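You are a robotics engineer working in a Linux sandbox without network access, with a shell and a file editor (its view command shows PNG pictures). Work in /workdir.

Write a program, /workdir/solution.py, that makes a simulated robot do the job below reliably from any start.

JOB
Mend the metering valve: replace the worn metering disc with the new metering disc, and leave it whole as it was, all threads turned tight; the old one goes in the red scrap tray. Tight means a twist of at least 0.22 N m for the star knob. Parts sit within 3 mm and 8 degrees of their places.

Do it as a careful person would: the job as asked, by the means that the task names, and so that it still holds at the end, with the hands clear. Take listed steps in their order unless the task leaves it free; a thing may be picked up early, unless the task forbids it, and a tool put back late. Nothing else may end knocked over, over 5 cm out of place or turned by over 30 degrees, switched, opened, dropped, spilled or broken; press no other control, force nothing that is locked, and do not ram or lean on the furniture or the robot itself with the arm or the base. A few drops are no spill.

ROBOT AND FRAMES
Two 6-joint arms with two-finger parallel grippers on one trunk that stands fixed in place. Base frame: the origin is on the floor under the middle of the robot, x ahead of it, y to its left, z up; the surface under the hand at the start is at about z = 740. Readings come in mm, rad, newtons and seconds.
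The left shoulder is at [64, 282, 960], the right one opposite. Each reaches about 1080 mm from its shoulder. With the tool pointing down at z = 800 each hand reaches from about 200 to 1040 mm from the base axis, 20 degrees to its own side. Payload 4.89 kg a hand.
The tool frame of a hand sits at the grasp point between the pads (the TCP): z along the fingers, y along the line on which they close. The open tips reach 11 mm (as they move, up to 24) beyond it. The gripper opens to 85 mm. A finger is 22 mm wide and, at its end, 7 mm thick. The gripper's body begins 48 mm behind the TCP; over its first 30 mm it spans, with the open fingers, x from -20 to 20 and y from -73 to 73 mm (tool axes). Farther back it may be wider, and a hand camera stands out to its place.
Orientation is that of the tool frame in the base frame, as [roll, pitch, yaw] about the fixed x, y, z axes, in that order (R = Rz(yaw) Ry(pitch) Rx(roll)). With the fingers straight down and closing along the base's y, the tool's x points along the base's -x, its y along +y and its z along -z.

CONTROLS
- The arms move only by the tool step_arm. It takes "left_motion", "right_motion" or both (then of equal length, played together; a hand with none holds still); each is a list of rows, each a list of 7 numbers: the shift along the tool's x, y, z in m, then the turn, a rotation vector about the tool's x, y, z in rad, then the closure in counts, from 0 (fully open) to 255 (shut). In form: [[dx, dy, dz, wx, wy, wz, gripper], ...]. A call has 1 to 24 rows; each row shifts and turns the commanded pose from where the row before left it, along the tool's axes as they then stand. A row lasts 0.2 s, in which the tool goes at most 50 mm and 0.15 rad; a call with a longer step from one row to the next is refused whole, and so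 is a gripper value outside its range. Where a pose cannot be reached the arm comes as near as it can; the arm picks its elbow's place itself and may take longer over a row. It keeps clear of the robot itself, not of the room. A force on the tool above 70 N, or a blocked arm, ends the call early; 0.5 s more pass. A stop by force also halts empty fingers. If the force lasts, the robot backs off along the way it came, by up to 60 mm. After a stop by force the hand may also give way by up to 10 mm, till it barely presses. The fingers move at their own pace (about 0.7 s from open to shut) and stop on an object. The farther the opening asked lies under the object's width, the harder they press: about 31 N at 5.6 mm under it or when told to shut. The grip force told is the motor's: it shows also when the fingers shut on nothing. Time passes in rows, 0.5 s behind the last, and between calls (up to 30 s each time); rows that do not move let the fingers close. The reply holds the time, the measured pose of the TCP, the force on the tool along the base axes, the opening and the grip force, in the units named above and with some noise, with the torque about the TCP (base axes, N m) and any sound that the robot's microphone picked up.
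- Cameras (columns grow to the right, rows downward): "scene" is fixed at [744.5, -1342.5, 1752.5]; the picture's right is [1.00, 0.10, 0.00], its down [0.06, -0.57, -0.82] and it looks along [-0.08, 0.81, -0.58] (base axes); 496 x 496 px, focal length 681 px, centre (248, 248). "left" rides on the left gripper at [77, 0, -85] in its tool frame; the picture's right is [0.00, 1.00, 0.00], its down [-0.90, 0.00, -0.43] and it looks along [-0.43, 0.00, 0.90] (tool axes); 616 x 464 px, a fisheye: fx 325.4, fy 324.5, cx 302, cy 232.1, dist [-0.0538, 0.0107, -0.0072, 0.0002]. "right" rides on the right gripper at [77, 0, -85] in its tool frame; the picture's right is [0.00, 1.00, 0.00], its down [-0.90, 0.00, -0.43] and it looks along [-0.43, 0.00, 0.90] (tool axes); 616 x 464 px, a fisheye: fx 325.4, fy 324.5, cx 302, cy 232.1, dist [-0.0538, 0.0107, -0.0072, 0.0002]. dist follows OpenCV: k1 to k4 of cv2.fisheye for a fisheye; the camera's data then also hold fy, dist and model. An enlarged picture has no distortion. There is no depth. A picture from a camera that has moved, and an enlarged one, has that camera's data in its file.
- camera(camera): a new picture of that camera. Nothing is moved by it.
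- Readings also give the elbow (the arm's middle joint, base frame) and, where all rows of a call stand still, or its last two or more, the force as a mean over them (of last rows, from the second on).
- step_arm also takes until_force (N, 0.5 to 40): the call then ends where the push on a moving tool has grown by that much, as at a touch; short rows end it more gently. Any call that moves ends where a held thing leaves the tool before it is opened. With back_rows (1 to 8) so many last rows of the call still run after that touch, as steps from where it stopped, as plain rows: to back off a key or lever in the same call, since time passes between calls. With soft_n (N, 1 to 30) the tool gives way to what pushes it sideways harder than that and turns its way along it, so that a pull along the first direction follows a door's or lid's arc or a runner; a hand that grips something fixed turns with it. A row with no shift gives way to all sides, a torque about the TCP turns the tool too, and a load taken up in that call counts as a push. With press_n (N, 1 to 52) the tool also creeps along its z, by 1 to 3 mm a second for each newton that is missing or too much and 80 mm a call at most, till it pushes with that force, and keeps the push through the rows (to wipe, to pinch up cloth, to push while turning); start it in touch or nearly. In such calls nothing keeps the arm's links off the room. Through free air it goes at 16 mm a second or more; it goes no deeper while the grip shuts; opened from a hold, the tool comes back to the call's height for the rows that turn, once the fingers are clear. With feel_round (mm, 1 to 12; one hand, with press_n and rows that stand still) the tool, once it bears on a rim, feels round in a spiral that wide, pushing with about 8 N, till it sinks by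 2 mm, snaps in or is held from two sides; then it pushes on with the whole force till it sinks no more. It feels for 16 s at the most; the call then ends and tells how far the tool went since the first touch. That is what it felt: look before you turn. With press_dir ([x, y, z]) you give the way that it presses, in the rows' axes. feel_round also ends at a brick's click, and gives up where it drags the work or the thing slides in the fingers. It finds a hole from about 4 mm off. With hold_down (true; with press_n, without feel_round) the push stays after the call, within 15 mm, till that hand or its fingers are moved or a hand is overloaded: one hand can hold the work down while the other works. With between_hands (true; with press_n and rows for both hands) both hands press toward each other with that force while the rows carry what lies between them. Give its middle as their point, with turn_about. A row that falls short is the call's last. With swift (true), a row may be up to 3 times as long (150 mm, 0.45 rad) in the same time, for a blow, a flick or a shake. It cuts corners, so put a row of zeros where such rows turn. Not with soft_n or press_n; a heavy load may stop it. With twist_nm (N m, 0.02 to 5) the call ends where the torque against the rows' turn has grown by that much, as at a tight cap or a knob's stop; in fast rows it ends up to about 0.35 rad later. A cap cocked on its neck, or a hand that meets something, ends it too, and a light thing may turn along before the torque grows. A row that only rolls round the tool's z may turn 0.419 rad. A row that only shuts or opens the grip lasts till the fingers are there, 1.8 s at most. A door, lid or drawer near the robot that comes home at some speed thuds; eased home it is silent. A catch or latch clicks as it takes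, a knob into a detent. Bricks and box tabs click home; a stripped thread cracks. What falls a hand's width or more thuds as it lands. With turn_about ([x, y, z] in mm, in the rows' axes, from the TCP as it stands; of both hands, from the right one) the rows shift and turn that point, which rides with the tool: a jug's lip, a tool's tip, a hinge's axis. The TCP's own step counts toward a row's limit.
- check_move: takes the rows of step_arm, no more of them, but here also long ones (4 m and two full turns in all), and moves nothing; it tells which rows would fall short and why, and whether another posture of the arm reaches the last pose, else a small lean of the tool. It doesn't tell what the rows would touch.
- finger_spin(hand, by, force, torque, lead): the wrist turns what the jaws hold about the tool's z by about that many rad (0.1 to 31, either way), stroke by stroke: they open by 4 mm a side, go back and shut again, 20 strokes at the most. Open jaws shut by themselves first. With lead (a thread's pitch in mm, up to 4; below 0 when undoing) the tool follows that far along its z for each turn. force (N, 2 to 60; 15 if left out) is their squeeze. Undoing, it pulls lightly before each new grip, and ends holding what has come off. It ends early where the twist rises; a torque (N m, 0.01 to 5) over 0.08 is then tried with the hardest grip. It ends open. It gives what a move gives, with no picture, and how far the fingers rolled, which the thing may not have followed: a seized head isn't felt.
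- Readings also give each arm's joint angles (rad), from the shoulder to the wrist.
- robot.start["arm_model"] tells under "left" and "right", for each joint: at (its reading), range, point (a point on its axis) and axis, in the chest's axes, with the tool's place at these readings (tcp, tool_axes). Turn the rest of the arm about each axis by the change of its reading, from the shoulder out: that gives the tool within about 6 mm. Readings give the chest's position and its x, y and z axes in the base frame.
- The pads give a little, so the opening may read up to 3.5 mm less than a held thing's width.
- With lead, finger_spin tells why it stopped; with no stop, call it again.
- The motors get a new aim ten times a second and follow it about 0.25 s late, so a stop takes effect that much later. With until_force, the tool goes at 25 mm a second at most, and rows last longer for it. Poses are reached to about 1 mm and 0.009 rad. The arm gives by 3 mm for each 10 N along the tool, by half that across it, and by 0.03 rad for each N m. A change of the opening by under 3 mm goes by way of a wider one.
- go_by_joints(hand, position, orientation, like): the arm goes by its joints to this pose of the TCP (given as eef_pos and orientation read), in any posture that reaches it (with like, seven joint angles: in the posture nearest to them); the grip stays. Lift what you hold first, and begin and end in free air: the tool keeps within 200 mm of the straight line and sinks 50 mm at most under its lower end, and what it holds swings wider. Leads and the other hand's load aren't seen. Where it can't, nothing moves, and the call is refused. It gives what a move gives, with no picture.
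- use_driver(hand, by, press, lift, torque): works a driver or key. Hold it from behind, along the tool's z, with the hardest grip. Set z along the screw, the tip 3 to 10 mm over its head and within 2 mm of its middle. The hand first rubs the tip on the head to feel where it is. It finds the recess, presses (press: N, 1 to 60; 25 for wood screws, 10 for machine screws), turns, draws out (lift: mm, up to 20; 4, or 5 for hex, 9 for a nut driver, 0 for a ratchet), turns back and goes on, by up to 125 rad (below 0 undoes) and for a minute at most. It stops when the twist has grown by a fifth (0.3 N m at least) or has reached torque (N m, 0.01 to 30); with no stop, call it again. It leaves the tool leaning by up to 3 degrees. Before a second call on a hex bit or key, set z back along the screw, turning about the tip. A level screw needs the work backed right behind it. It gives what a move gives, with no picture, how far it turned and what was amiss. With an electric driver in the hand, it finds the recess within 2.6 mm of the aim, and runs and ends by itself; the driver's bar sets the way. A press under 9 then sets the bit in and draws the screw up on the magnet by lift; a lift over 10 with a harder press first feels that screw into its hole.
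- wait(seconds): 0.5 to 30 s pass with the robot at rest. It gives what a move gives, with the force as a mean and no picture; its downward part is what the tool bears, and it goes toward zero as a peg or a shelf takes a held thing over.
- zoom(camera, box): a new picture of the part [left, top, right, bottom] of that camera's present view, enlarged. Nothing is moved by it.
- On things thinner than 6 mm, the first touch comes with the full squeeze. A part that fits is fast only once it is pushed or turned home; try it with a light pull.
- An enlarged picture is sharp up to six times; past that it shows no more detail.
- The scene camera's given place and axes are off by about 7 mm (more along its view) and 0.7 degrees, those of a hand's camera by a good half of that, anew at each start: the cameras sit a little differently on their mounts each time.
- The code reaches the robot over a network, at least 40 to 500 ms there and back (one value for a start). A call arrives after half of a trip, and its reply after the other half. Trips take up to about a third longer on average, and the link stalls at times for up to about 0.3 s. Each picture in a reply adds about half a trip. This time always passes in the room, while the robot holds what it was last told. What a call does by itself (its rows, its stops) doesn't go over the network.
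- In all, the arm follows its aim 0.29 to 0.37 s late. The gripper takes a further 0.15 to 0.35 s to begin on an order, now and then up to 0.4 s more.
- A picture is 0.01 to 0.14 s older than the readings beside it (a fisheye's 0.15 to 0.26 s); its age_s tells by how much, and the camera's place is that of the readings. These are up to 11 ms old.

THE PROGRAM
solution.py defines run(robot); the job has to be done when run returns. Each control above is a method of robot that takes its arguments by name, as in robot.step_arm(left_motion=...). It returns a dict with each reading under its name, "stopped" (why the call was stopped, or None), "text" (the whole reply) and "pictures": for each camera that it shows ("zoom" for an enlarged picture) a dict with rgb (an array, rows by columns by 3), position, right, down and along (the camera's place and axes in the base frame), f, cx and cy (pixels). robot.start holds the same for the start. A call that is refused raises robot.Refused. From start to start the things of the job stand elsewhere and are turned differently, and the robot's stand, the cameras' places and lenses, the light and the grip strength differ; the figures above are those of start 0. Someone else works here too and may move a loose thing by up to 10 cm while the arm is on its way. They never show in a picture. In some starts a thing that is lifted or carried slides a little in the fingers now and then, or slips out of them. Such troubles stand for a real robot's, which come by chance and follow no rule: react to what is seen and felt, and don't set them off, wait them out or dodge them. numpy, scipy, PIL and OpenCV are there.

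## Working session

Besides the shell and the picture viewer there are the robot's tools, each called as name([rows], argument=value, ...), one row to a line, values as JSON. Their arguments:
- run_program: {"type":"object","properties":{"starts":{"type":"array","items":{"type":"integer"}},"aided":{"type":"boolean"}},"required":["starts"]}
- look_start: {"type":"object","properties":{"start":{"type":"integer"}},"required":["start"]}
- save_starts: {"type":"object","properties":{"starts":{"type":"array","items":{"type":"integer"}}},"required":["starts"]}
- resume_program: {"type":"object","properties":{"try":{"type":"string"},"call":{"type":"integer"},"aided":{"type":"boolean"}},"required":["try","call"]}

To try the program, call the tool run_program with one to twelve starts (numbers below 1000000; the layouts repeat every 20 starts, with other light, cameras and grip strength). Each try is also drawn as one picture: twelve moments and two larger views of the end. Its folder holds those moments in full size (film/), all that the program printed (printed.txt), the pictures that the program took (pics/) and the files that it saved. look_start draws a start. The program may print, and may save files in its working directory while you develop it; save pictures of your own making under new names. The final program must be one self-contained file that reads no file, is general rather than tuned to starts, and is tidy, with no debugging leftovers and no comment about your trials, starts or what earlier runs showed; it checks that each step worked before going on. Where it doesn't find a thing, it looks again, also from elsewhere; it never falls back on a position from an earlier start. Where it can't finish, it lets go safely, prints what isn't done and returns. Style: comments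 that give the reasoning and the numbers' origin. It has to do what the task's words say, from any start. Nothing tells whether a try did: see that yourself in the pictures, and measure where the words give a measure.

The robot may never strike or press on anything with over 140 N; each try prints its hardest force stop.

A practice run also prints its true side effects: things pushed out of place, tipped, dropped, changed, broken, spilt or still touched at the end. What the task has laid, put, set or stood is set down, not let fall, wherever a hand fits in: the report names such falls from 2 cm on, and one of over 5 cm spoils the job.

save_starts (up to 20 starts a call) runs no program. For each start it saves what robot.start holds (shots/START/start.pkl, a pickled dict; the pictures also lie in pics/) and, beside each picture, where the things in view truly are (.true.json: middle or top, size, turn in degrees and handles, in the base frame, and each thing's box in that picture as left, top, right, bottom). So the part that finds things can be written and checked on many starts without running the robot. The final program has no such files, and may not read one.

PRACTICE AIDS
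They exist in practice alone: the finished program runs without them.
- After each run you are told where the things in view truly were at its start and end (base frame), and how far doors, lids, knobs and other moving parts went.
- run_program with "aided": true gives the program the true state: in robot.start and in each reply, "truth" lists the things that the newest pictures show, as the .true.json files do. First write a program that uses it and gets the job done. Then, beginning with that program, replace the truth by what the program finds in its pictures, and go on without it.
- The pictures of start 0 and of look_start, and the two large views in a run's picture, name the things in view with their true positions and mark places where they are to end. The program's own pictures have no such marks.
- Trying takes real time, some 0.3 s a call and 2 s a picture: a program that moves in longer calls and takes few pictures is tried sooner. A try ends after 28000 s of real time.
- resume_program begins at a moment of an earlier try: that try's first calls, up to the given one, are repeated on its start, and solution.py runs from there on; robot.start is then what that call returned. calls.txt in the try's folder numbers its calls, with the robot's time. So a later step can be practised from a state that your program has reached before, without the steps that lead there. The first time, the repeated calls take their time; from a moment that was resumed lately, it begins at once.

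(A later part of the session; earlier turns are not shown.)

run_program(starts=[213,214,215,216,217,218,219,220,221,222])

```text
start 213: the program ran to its end; ended at 621 s after 273 calls; force stops 0; side effects: none; picture: runs/038_start213/film.png
truly, at the start (base frame, mm): new metering disc middle [450.0, 170.0, 756.0], turned -132.0 degrees; valve cover middle [606.0, 83.0, 804.0], turned -45.0 degrees; star knob middle [601.0, 78.0, 827.0], turned -45.0 degrees; scrap top [750.0, -58.0, 744.0], turned -73.0 degrees; red scrap tray middle [750.0, -58.0, 751.0], turned -73.0 degrees; valve leaflet middle [753.0, 260.0, 873.0], turned -52.0 degrees; address label middle [983.0, -233.0, 815.0], turned -45.0 degrees; label feeder middle [1015.0, -201.0, 777.0], turned -45.0 degrees
truly, at the end (base frame, mm): new metering disc middle [601.0, 78.0, 792.0], turned -136.0 degrees; valve cover middle [607.0, 83.0, 804.0], turned -44.0 degrees; star knob middle [601.0, 78.0, 827.0], turned -42.0 degrees; worn metering disc middle [750.0, -58.0, 760.0], turned -45.0 degrees; scrap top [750.0, -58.0, 744.0], turned -73.0 degrees
truly, parts that move: door lever turns from 0 (shut) to 40 (open) degrees: -0 at the start, -0 to -0 on the way, -0 at the end; brown mailer left inner wall turns from 90 (shut) to 0 (open) degrees: 0 at the start, 0 to 0 on the way, 0 at the end; brown mailer left wall top turns from 90 (shut) to 0 (open) degrees: 0 at the start, 0 to 0 on the way, 0 at the end
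The new disc is in, the valve is closed and the worn disc is in the scrap tray.

start 214: the program ran to its end; ended at 581 s after 273 calls; force stops 0; side effects: none; picture: runs/038_start214/film.png
truly, at the start (base frame, mm): new metering disc middle [395.0, 186.0, 756.0], turned -56.0 degrees; valve cover middle [438.0, -20.0, 804.0], turned -90.0 degrees; star knob middle [430.0, -20.0, 827.0], turned -90.0 degrees; scrap top [348.0, -210.0, 744.0], turned -123.0 degrees; address label middle [481.0, -510.0, 815.0], turned -90.0 degrees; label feeder middle [526.0, -510.0, 777.0], turned -90.0 degrees; valve leaflet middle [631.0, -59.0, 873.0], turned -92.0 degrees; red scrap tray middle [348.0, -210.0, 751.0], turned -123.0 degrees; door lever middle [922.0, 512.0, 1021.0], turned to -0.0 degrees (shut 0.0, open 40.0)
truly, at the end (base frame, mm): new metering disc middle [430.0, -20.0, 792.0], turned -47.0 degrees; valve cover middle [438.0, -20.0, 804.0], turned -90.0 degrees; star knob middle [430.0, -20.0, 827.0], turned -29.0 degrees; worn metering disc middle [348.0, -210.0, 760.0], turned -87.0 degrees; scrap top [348.0, -210.0, 744.0], turned -123.0 degrees; address label middle [481.0, -510.0, 815.0], turned -90.0 degrees; label feeder middle [526.0, -510.0, 777.0], turned -90.0 degrees; brown mailer left inner wall middle [340.0, -611.0, 741.0], turned to 0.0 degrees (shut 90.0, open 0.0); brown mailer left wall top middle [340.0, -645.0, 741.0], turned to 0.0 degrees (shut 90.0, open 0.0); brown mailer left back ear middle [427.0, -690.0, 741.0], turned to 0.0 degrees (shut 90.0, open 0.0); brown mailer left outer wall middle [340.0, -680.0, 741.0], turned to -0.0 degrees (shut 90.0, open 0.0); brown mailer left lid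 wing middle [515.0, -700.0, 741.0], turned to 0.0 degrees (shut 90.0, open 0.0); brown mailer left front ear middle [254.0, -690.0, 741.0], turned to -0.0 degrees (shut 90.0, open 0.0); brown mailer back wall middle [428.0, -800.0, 741.0], turned to -0.0 degrees (shut 90.0, open 0.0); brown mailer middle [340.0, -800.0, 741.0], turned -90.0 degrees; brown mailer lid middle [515.0, -800.0, 741.0], turned to -0.0 degrees (shut 90.0, open 0.0)
truly, parts that move: door lever turns from 0 (shut) to 40 (open) degrees: -0 at the start, -0 to -0 on the way, -0 at the end; brown mailer left inner wall turns from 90 (shut) to 0 (open) degrees: 0 at the start, 0 to 0 on the way, 0 at the end; brown mailer left wall top turns from 90 (shut) to 0 (open) degrees: 0 at the start, 0 to 0 on the way, 0 at the end; brown mailer left back ear turns from 90 (shut) to 0 (open) degrees: 0 at the start, 0 to 0 on the way, 0 at the end; brown mailer left lid wing turns from 90 (shut) to 0 (open) degrees: 0 at the start, 0 to 0 on the way, 0 at the end; brown mailer lid turns from 90 (shut) to 0 (open) degrees: -0 at the start, -0 to -0 on the way, -0 at the end; brown mailer left outer wall turns from 90 (shut) to 0 (open) degrees: -0 at the start, -0 to -0 on the way, -0 at the end; brown mailer left front ear turns from 90 (shut) to 0 (open) degrees: -0 at the start, -0 to -0 on the way, -0 at the end
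The new disc is in, the valve is closed and the worn disc is in the scrap tray.

start 215: the program ran to its end; ended at 595 s after 288 calls; force stops 0; side effects: none; picture: runs/038_start215/film.png
truly, at the start (base frame, mm): new metering disc middle [444.0, 210.0, 756.0], turned 41.0 degrees; valve cover middle [438.0, -20.0, 804.0], turned -90.0 degrees; star knob middle [430.0, -20.0, 827.0], turned -90.0 degrees; scrap top [394.0, -203.0, 744.0], turned -66.0 degrees; valve leaflet middle [624.0, -5.0, 873.0], turned -88.0 degrees; red scrap tray middle [394.0, -203.0, 751.0], turned -66.0 degrees; address label middle [481.0, -510.0, 815.0], turned -90.0 degrees; label feeder middle [526.0, -510.0, 777.0], turned -90.0 degrees
truly, at the end (base frame, mm): new metering disc middle [430.0, -20.0, 792.0], turned 46.0 degrees; valve cover middle [437.0, -20.0, 804.0], turned -90.0 degrees; star knob middle [430.0, -20.0, 827.0], turned -26.0 degrees; worn metering disc middle [394.0, -205.0, 760.0], turned -90.0 degrees; scrap top [394.0, -203.0, 744.0], turned -66.0 degrees; address label middle [481.0, -510.0, 815.0], turned -90.0 degrees; label feeder middle [526.0, -510.0, 777.0], turned -90.0 degrees; brown mailer left inner wall middle [340.0, -611.0, 741.0], turned to 0.0 degrees (shut 90.0, open 0.0); brown mailer left wall top middle [340.0, -645.0, 741.0], turned to 0.0 degrees (shut 90.0, open 0.0); brown mailer left outer wall middle [340.0, -680.0, 741.0], turned to -0.0 degrees (shut 90.0, open 0.0); brown mailer left back ear middle [427.0, -690.0, 741.0], turned to 0.0 degrees (shut 90.0, open 0.0); brown mailer left lid wing middle [515.0, -700.0, 741.0], turned to 0.0 degrees (shut 90.0, open 0.0); brown mailer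 left front ear middle [253.0, -690.0, 741.0], turned to -0.0 degrees (shut 90.0, open 0.0); brown mailer back wall middle [428.0, -800.0, 741.0], turned to -0.0 degrees (shut 90.0, open 0.0); brown mailer middle [340.0, -800.0, 741.0], turned -90.0 degrees; brown mailer lid middle [514.0, -800.0, 741.0], turned to -0.0 degrees (shut 90.0, open 0.0)
truly, parts that move: brown mailer left inner wall turns from 90 (shut) to 0 (open) degrees: 0 at the start, 0 to 0 on the way, 0 at the end; brown mailer left wall top turns from 90 (shut) to 0 (open) degrees: 0 at the start, 0 to 0 on the way, 0 at the end; brown mailer left outer wall turns from 90 (shut) to 0 (open) degrees: -0 at the start, -0 to -0 on the way, -0 at the end; brown mailer left back ear turns from 90 (shut) to 0 (open) degrees: 0 at the start, 0 to 0 on the way, 0 at the end; brown mailer left lid wing turns from 90 (shut) to 0 (open) degrees: 0 at the start, 0 to 0 on the way, 0 at the end; brown mailer back wall turns from 90 (shut) to 0 (open) degrees: -0 at the start, -0 to -0 on the way, -0 at the end; brown mailer lid turns from 90 (shut) to 0 (open) degrees: -0 at the start, -0 to -0 on the way, -0 at the end; brown mailer left front ear turns from 90 (shut) to 0 (open) degrees: -0 at the start, -0 to -0 on the way, -0 at the end
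The star knob is no longer where it was; trying again.
The new disc is in, the valve is closed and the worn disc is in the scrap tray.

start 216: the program ran to its end; ended at 599 s after 297 calls; force stops 0; side effects: none; picture: runs/038_start216/film.png
truly, at the start (base frame, mm): new metering disc middle [310.0, 180.0, 756.0], turned -62.0 degrees; valve cover middle [438.0, -20.0, 804.0], turned -90.0 degrees; star knob middle [430.0, -20.0, 827.0], turned -90.0 degrees; scrap top [369.0, -221.0, 744.0], turned -93.0 degrees; address label middle [481.0, -510.0, 815.0], turned -90.0 degrees; label feeder middle [526.0, -510.0, 777.0], turned -90.0 degrees; valve leaflet middle [737.0, 30.0, 873.0], turned -85.0 degrees; red scrap tray middle [369.0, -221.0, 751.0], turned -93.0 degrees
truly, at the end (base frame, mm): new metering disc middle [430.0, -20.0, 792.0], turned -43.0 degrees; valve cover middle [437.0, -20.0, 804.0], turned -90.0 degrees; star knob middle [430.0, -20.0, 827.0], turned 150.0 degrees; worn metering disc middle [367.0, -221.0, 760.0], turned -85.0 degrees; scrap top [369.0, -221.0, 744.0], turned -93.0 degrees; address label middle [481.0, -510.0, 815.0], turned -90.0 degrees; label feeder middle [526.0, -510.0, 777.0], turned -90.0 degrees; brown mailer left inner wall middle [340.0, -611.0, 741.0], turned to 0.0 degrees (shut 90.0, open 0.0); brown mailer left wall top middle [340.0, -645.0, 741.0], turned to 0.0 degrees (shut 90.0, open 0.0); brown mailer left back ear middle [427.0, -690.0, 741.0], turned to 0.0 degrees (shut 90.0, open 0.0); brown mailer left outer wall middle [340.0, -680.0, 741.0], turned to -0.0 degrees (shut 90.0, open 0.0); brown mailer left lid wing middle [515.0, -700.0, 741.0],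 turned to 0.0 degrees (shut 90.0, open 0.0); brown mailer left front ear middle [253.0, -690.0, 741.0], turned to -0.0 degrees (shut 90.0, open 0.0); brown mailer back wall middle [428.0, -800.0, 741.0], turned to -0.0 degrees (shut 90.0, open 0.0); brown mailer middle [340.0, -800.0, 741.0], turned -90.0 degrees; brown mailer lid middle [514.0, -800.0, 741.0], turned to -0.0 degrees (shut 90.0, open 0.0)
truly, parts that move: brown mailer left inner wall turns from 90 (shut) to 0 (open) degrees: 0 at the start, 0 to 0 on the way, 0 at the end; brown mailer left wall top turns from 90 (shut) to 0 (open) degrees: 0 at the start, 0 to 0 on the way, 0 at the end; brown mailer left back ear turns from 90 (shut) to 0 (open) degrees: 0 at the start, 0 to 0 on the way, 0 at the end; brown mailer left outer wall turns from 90 (shut) to 0 (open) degrees: -0 at the start, -0 to -0 on the way, -0 at the end; brown mailer left lid wing turns from 90 (shut) to 0 (open) degrees: 0 at the start, 0 to 0 on the way, 0 at the end; brown mailer left front ear turns from 90 (shut) to 0 (open) degrees: -0 at the start, -0 to -0 on the way, -0 at the end; brown mailer back wall turns from 90 (shut) to 0 (open) degrees: -0 at the start, -0 to -0 on the way, -0 at the end; brown mailer lid turns from 90 (shut) to 0 (open) degrees: -0 at the start, -0 to -0 on the way, -0 at the end
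The star knob slipped out of the fingers; trying again.
The new disc is in, the valve is closed and the worn disc is in the scrap tray.

start 217: the program ran to its end; ended at 548 s after 276 calls; force stops 0; side effects: none; picture: runs/038_start217/film.png
truly, at the start (base frame, mm): new metering disc middle [468.0, 162.0, 756.0], turned 13.0 degrees; valve cover middle [438.0, -20.0, 804.0], turned -90.0 degrees; star knob middle [430.0, -20.0, 827.0], turned -90.0 degrees; scrap top [461.0, -192.0, 744.0], turned -75.0 degrees; valve leaflet middle [669.0, -20.0, 873.0], turned -89.0 degrees; red scrap tray middle [461.0, -192.0, 751.0], turned -75.0 degrees; address label middle [481.0, -510.0, 815.0], turned -90.0 degrees; label feeder middle [526.0, -510.0, 777.0], turned -90.0 degrees
truly, at the end (base frame, mm): new metering disc middle [430.0, -20.0, 792.0], turned 2.0 degrees; valve cover middle [438.0, -20.0, 804.0], turned -90.0 degrees; star knob middle [430.0, -20.0, 827.0], turned -33.0 degrees; worn metering disc middle [461.0, -193.0, 760.0], turned -90.0 degrees; scrap top [461.0, -192.0, 744.0], turned -75.0 degrees; address label middle [481.0, -510.0, 815.0], turned -90.0 degrees; label feeder middle [526.0, -510.0, 777.0], turned -90.0 degrees; brown mailer left inner wall middle [340.0, -611.0, 741.0], turned to 0.0 degrees (shut 90.0, open 0.0); brown mailer left wall top middle [340.0, -645.0, 741.0], turned to 0.0 degrees (shut 90.0, open 0.0); brown mailer left back ear middle [427.0, -690.0, 741.0], turned to 0.0 degrees (shut 90.0, open 0.0); brown mailer left outer wall middle [340.0, -680.0, 741.0], turned to -0.0 degrees (shut 90.0, open 0.0); brown mailer left lid wing middle [515.0, -700.0, 741.0], turned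 to 0.0 degrees (shut 90.0, open 0.0); brown mailer left front ear middle [253.0, -690.0, 741.0], turned to -0.0 degrees (shut 90.0, open 0.0); brown mailer back wall middle [428.0, -800.0, 741.0], turned to -0.0 degrees (shut 90.0, open 0.0); brown mailer middle [340.0, -800.0, 741.0], turned -90.0 degrees; brown mailer lid middle [514.0, -800.0, 741.0], turned to -0.0 degrees (shut 90.0, open 0.0)
truly, parts that move: brown mailer left inner wall turns from 90 (shut) to 0 (open) degrees: 0 at the start, 0 to 0 on the way, 0 at the end; brown mailer left wall top turns from 90 (shut) to 0 (open) degrees: 0 at the start, 0 to 0 on the way, 0 at the end; brown mailer left back ear turns from 90 (shut) to 0 (open) degrees: 0 at the start, 0 to 0 on the way, 0 at the end; brown mailer left outer wall turns from 90 (shut) to 0 (open) degrees: -0 at the start, -0 to -0 on the way, -0 at the end; brown mailer left lid wing turns from 90 (shut) to 0 (open) degrees: 0 at the start, 0 to 0 on the way, 0 at the end; brown mailer lid turns from 90 (shut) to 0 (open) degrees: -0 at the start, -0 to -0 on the way, -0 at the end; brown mailer left front ear turns from 90 (shut) to 0 (open) degrees: -0 at the start, -0 to -0 on the way, -0 at the end; brown mailer back wall turns from 90 (shut) to 0 (open) degrees: -0 at the start, -0 to -0 on the way, -0 at the end
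The new disc is in, the valve is closed and the worn disc is in the scrap tray.

start 218: the program ran to its end; ended at 567 s after 287 calls; force stops 0; side effects: none; picture: runs/038_start218/film.png
truly, at the start (base frame, mm): new metering disc middle [464.0, 216.0, 756.0], turned 21.0 degrees; valve cover middle [438.0, -20.0, 804.0], turned -90.0 degrees; star knob middle [430.0, -20.0, 827.0], turned -90.0 degrees; scrap top [424.0, -221.0, 744.0], turned -86.0 degrees; valve leaflet middle [729.0, -20.0, 873.0], turned -100.0 degrees; red scrap tray middle [424.0, -221.0, 751.0], turned -86.0 degrees; address label middle [481.0, -510.0, 815.0], turned -90.0 degrees; label feeder middle [526.0, -510.0, 777.0], turned -90.0 degrees
truly, at the end (base frame, mm): new metering disc middle [430.0, -20.0, 792.0], turned 1.0 degrees; valve cover middle [437.0, -20.0, 804.0], turned -90.0 degrees; star knob middle [430.0, -20.0, 827.0], turned 33.0 degrees; worn metering disc middle [422.0, -222.0, 760.0], turned -90.0 degrees; scrap top [424.0, -221.0, 744.0], turned -86.0 degrees; address label middle [481.0, -510.0, 815.0], turned -90.0 degrees; label feeder middle [526.0, -510.0, 777.0], turned -90.0 degrees; brown mailer left inner wall middle [340.0, -611.0, 741.0], turned to 0.0 degrees (shut 90.0, open 0.0); brown mailer left wall top middle [340.0, -645.0, 741.0], turned to 0.0 degrees (shut 90.0, open 0.0); brown mailer left outer wall middle [340.0, -680.0, 741.0], turned to -0.0 degrees (shut 90.0, open 0.0); brown mailer left back ear middle [427.0, -690.0, 741.0], turned to 0.0 degrees (shut 90.0, open 0.0); brown mailer left lid wing middle [515.0, -700.0, 741.0], turned to 0.0 degrees (shut 90.0, open 0.0); brown mailer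 left front ear middle [253.0, -690.0, 741.0], turned to -0.0 degrees (shut 90.0, open 0.0); brown mailer back wall middle [428.0, -800.0, 741.0], turned to -0.0 degrees (shut 90.0, open 0.0); brown mailer middle [340.0, -800.0, 741.0], turned -90.0 degrees; brown mailer lid middle [514.0, -800.0, 741.0], turned to -0.0 degrees (shut 90.0, open 0.0)
truly, parts that move: brown mailer left inner wall turns from 90 (shut) to 0 (open) degrees: 0 at the start, 0 to 0 on the way, 0 at the end; brown mailer left wall top turns from 90 (shut) to 0 (open) degrees: 0 at the start, 0 to 0 on the way, 0 at the end; brown mailer left back ear turns from 90 (shut) to 0 (open) degrees: 0 at the start, 0 to 0 on the way, 0 at the end; brown mailer left outer wall turns from 90 (shut) to 0 (open) degrees: -0 at the start, -0 to -0 on the way, -0 at the end; brown mailer left lid wing turns from 90 (shut) to 0 (open) degrees: 0 at the start, 0 to 0 on the way, 0 at the end; brown mailer back wall turns from 90 (shut) to 0 (open) degrees: -0 at the start, -0 to -0 on the way, -0 at the end; brown mailer lid turns from 90 (shut) to 0 (open) degrees: -0 at the start, -0 to -0 on the way, -0 at the end; brown mailer left front ear turns from 90 (shut) to 0 (open) degrees: -0 at the start, -0 to -0 on the way, -0 at the end
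The star knob is no longer where it was; trying again.
The new disc is in, the valve is closed and the worn disc is in the scrap tray.

start 219: the program ran to its end; ended at 547 s after 272 calls; force stops 0; side effects: none; picture: runs/038_start219/film.png
truly, at the start (base frame, mm): new metering disc middle [426.0, 194.0, 756.0], turned -117.0 degrees; valve cover middle [606.0, 12.0, 804.0], turned -45.0 degrees; star knob middle [601.0, 7.0, 827.0], turned -45.0 degrees; scrap top [743.0, -101.0, 744.0], turned -52.0 degrees; valve leaflet middle [777.0, 176.0, 873.0], turned -48.0 degrees; red scrap tray middle [743.0, -101.0, 751.0], turned -52.0 degrees; address label middle [983.0, -304.0, 815.0], turned -45.0 degrees
truly, at the end (base frame, mm): new metering disc middle [601.0, 7.0, 792.0], turned -134.0 degrees; valve cover middle [606.0, 12.0, 804.0], turned -45.0 degrees; star knob middle [601.0, 7.0, 827.0], turned -43.0 degrees; worn metering disc middle [743.0, -101.0, 760.0], turned -45.0 degrees; scrap top [743.0, -101.0, 744.0], turned -52.0 degrees; door middle [369.0, 935.0, 999.0], turned to 0.0 degrees (shut 0.0, open 100.0)
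truly, parts that move: door turns from 0 (shut) to 100 (open) degrees: 0 at the start, 0 to 0 on the way, 0 at the end; door lever turns from 0 (shut) to 40 (open) degrees: -0 at the start, -0 to -0 on the way, -0 at the end; brown mailer left inner wall turns from 90 (shut) to 0 (open) degrees: 0 at the start, 0 to 0 on the way, 0 at the end
The new disc is in, the valve is closed and the worn disc is in the scrap tray.

start 220: the program ran to its end; ended at 690 s after 299 calls; force stops 0; side effects: none; picture: runs/038_start220/film.png
truly, at the start (base frame, mm): new metering disc middle [628.0, 136.0, 756.0], turned -163.0 degrees; valve cover middle [606.0, 12.0, 804.0], turned -45.0 degrees; star knob middle [601.0, 7.0, 827.0], turned -45.0 degrees; scrap top [727.0, -131.0, 744.0], turned -64.0 degrees; red scrap tray middle [727.0, -131.0, 751.0], turned -64.0 degrees; valve leaflet middle [835.0, 194.0, 873.0], turned -51.0 degrees; address label middle [983.0, -304.0, 815.0], turned -45.0 degrees
truly, at the end (base frame, mm): new metering disc middle [601.0, 7.0, 792.0], turned -179.0 degrees; valve cover middle [607.0, 12.0, 804.0], turned -45.0 degrees; star knob middle [601.0, 7.0, 827.0], turned 18.0 degrees; worn metering disc middle [729.0, -131.0, 760.0], turned -17.0 degrees; scrap top [727.0, -131.0, 744.0], turned -64.0 degrees; door middle [369.0, 935.0, 999.0], turned to 0.0 degrees (shut 0.0, open 100.0)
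truly, parts that move: door turns from 0 (shut) to 100 (open) degrees: 0 at the start, 0 to 0 on the way, 0 at the end; door lever turns from 0 (shut) to 40 (open) degrees: -0 at the start, -0 to -0 on the way, -0 at the end; brown mailer left inner wall turns from 90 (shut) to 0 (open) degrees: 0 at the start, 0 to 0 on the way, 0 at the end; brown mailer left wall top turns from 90 (shut) to 0 (open) degrees: 0 at the start, 0 to 0 on the way, 0 at the end
The worn metering disc slipped out of the fingers; trying again.
The new disc is in, the valve is closed and the worn disc is in the scrap tray.

start 221: the program ran to its end; ended at 555 s after 275 calls; force stops 0; side effects: none; picture: runs/038_start221/film.png
truly, at the start (base frame, mm): new metering disc middle [524.0, 140.0, 756.0], turned 166.0 degrees; valve cover middle [606.0, 12.0, 804.0], turned -45.0 degrees; star knob middle [601.0, 7.0, 827.0], turned -45.0 degrees; scrap top [766.0, -94.0, 744.0], turned -70.0 degrees; valve leaflet middle [781.0, 183.0, 873.0], turned -46.0 degrees
truly, at the end (base frame, mm): new metering disc middle [601.0, 7.0, 792.0], turned -179.0 degrees; valve cover middle [606.0, 13.0, 804.0], turned -44.0 degrees; star knob middle [601.0, 7.0, 827.0], turned -43.0 degrees; worn metering disc middle [766.0, -93.0, 760.0], turned -45.0 degrees; scrap top [766.0, -94.0, 744.0], turned -70.0 degrees; door middle [369.0, 935.0, 999.0], turned to 0.0 degrees (shut 0.0, open 100.0)
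truly, parts that move: door turns from 0 (shut) to 100 (open) degrees: 0 at the start, 0 to 0 on the way, 0 at the end; brown mailer left inner wall turns from 90 (shut) to 0 (open) degrees: 0 at the start, 0 to 0 on the way, 0 at the end
The new disc is in, the valve is closed and the worn disc is in the scrap tray.

start 222: the program ran to its end; ended at 583 s after 306 calls; force stops 0; side effects: none; picture: runs/038_start222/film.png
truly, at the start (base frame, mm): new metering disc middle [475.0, 144.0, 756.0], turned 0.0 degrees; valve cover middle [606.0, 12.0, 804.0], turned -45.0 degrees; star knob middle [601.0, 7.0, 827.0], turned -45.0 degrees; scrap top [728.0, -130.0, 744.0], turned -61.0 degrees; valve leaflet middle [818.0, 147.0, 873.0], turned -53.0 degrees; red scrap tray middle [728.0, -130.0, 751.0], turned -61.0 degrees
truly, at the end (base frame, mm): new metering disc middle [601.0, 7.0, 792.0], turned 1.0 degrees; valve cover middle [606.0, 12.0, 804.0], turned -45.0 degrees; star knob middle [601.0, 7.0, 827.0], turned 12.0 degrees; worn metering disc middle [728.0, -130.0, 760.0], turned -45.0 degrees; scrap top [728.0, -130.0, 744.0], turned -61.0 degrees; door middle [369.0, 935.0, 999.0], turned to 0.0 degrees (shut 0.0, open 100.0)
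truly, parts that move: door turns from 0 (shut) to 100 (open) degrees: 0 at the start, 0 to 0 on the way, 0 at the end; door lever turns from 0 (shut) to 40 (open) degrees: -0 at the start, -0 to -0 on the way, -0 at the end; brown mailer left inner wall turns from 90 (shut) to 0 (open) degrees: 0 at the start, 0 to 0 on the way, 0 at the end; brown mailer left wall top turns from 90 (shut) to 0 (open) degrees: 0 at the start, 0 to 0 on the way, 0 at the end
The valve cover slipped out of the fingers; trying again.
The valve cover is no longer where it was; trying again.
The new disc is in, the valve is closed and the worn disc is in the scrap tray.
```

```bash
cd /workdir && cmp solution.py tmp/clean_037.py && echo same && wc -l solution.py && python -m py_compile solution.py && echo compiles && ls runs | tail -25 && ls runs/038_start220 && grep -nE "open\(|truth|pickle|np\.load|imread|np\.save|imwrite" solution.py
```

```text
same
1569 solution.py
compiles
036_start111
036_start112
036_start113
036_start119
036_start99
037_start203
037_start204
037_start205
037_start206
037_start207
037_start208
037_start209
037_start210
037_start211
037_start212
038_start213
038_start214
038_start215
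038_start216
038_start217
038_start218
038_start219
038_start220
038_start221
038_start222
calls.txt
film
film.png
pics
printed.txt
solution.py
```

```bash
cd /workdir && for d in runs/037_* runs/038_*; do echo "== $d"; cat $d/printed.txt | head -20; done
```

```text
== runs/037_start203
The new disc is in, the valve is closed and the worn disc is in the scrap tray.
== runs/037_start204
The new disc is in, the valve is closed and the worn disc is in the scrap tray.
== runs/037_start205
The new disc is in, the valve is closed and the worn disc is in the scrap tray.
== runs/037_start206
The new disc is in, the valve is closed and the worn disc is in the scrap tray.
== runs/037_start207
The new metering disc is no longer where it was; trying again.
The new disc is in, the valve is closed and the worn disc is in the scrap tray.
== runs/037_start208
The new disc is in, the valve is closed and the worn disc is in the scrap tray.
== runs/037_start209
The new disc is in, the valve is closed and the worn disc is in the scrap tray.
== runs/037_start210
The new disc is in, the valve is closed and the worn disc is in the scrap tray.
== runs/037_start211
The new disc is in, the valve is closed and the worn disc is in the scrap tray.
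== runs/037_start212
The new disc is in, the valve is closed and the worn disc is in the scrap tray.
== runs/038_start213
The new disc is in, the valve is closed and the worn disc is in the scrap tray.
== runs/038_start214
The new disc is in, the valve is closed and the worn disc is in the scrap tray.
== runs/038_start215
The star knob is no longer where it was; trying again.
The new disc is in, the valve is closed and the worn disc is in the scrap tray.
== runs/038_start216
The star knob slipped out of the fingers; trying again.
The new disc is in, the valve is closed and the worn disc is in the scrap tray.
== runs/038_start217
The new disc is in, the valve is closed and the worn disc is in the scrap tray.
== runs/038_start218
The star knob is no longer where it was; trying again.
The new disc is in, the valve is closed and the worn disc is in the scrap tray.
== runs/038_start219
The new disc is in, the valve is closed and the worn disc is in the scrap tray.
== runs/038_start220
The worn metering disc slipped out of the fingers; trying again.
The new disc is in, the valve is closed and the worn disc is in the scrap tray.
== runs/038_start221
The new disc is in, the valve is closed and the worn disc is in the scrap tray.
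== runs/038_start222
The valve cover slipped out of the fingers; trying again.
The valve cover is no longer where it was; trying again.
The new disc is in, the valve is closed and the worn disc is in the scrap tray.
```

View /workdir/runs/038_start222/film.png

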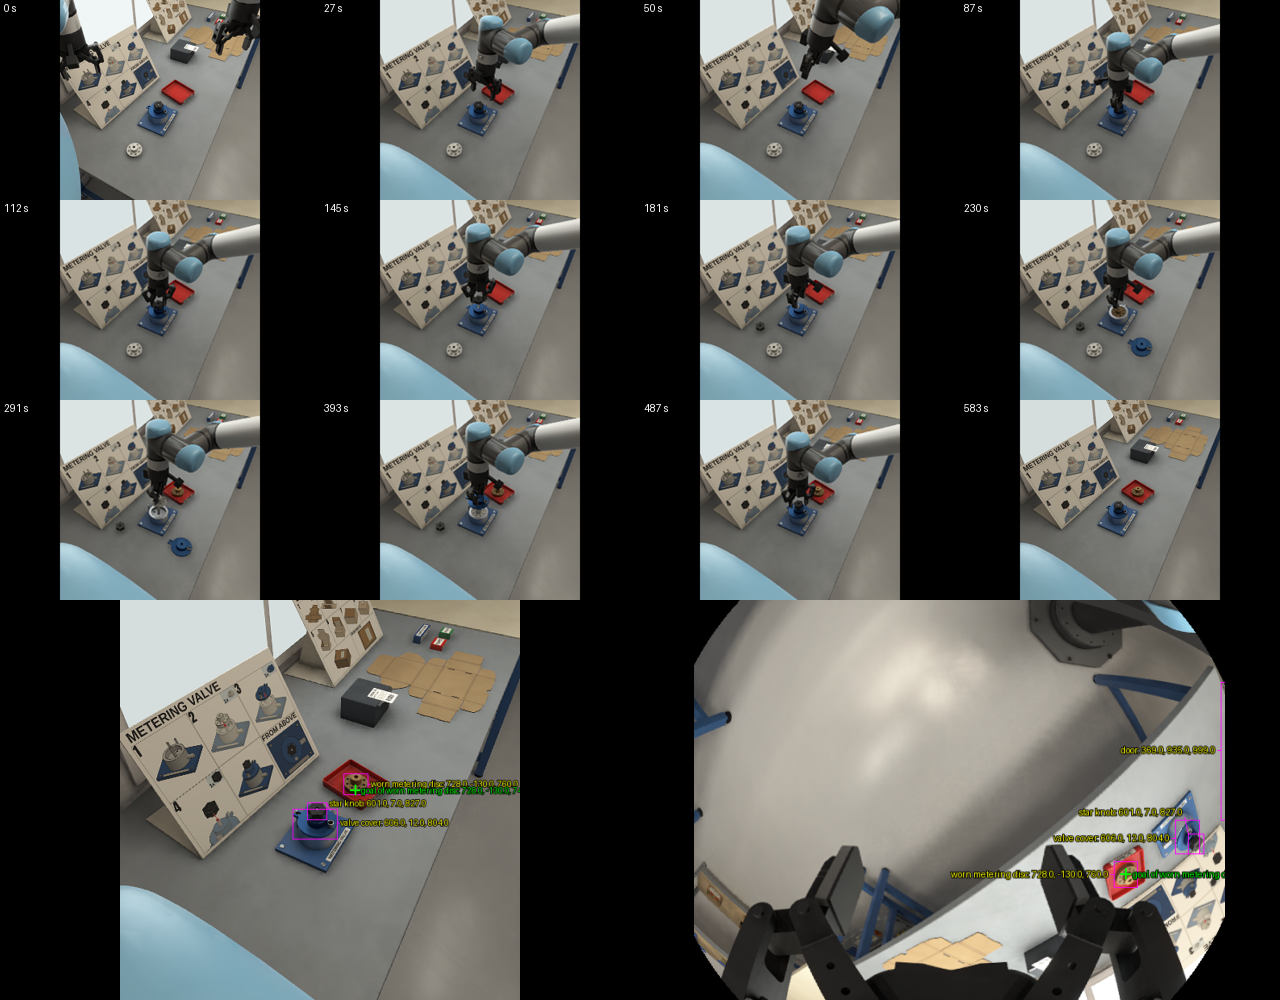

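```bash
cd /workdir && for d in runs/037_* runs/038_*; do cmp -s $d/solution.py solution.py || echo "differs: $d"; done; echo checked
```

```text
checked
```

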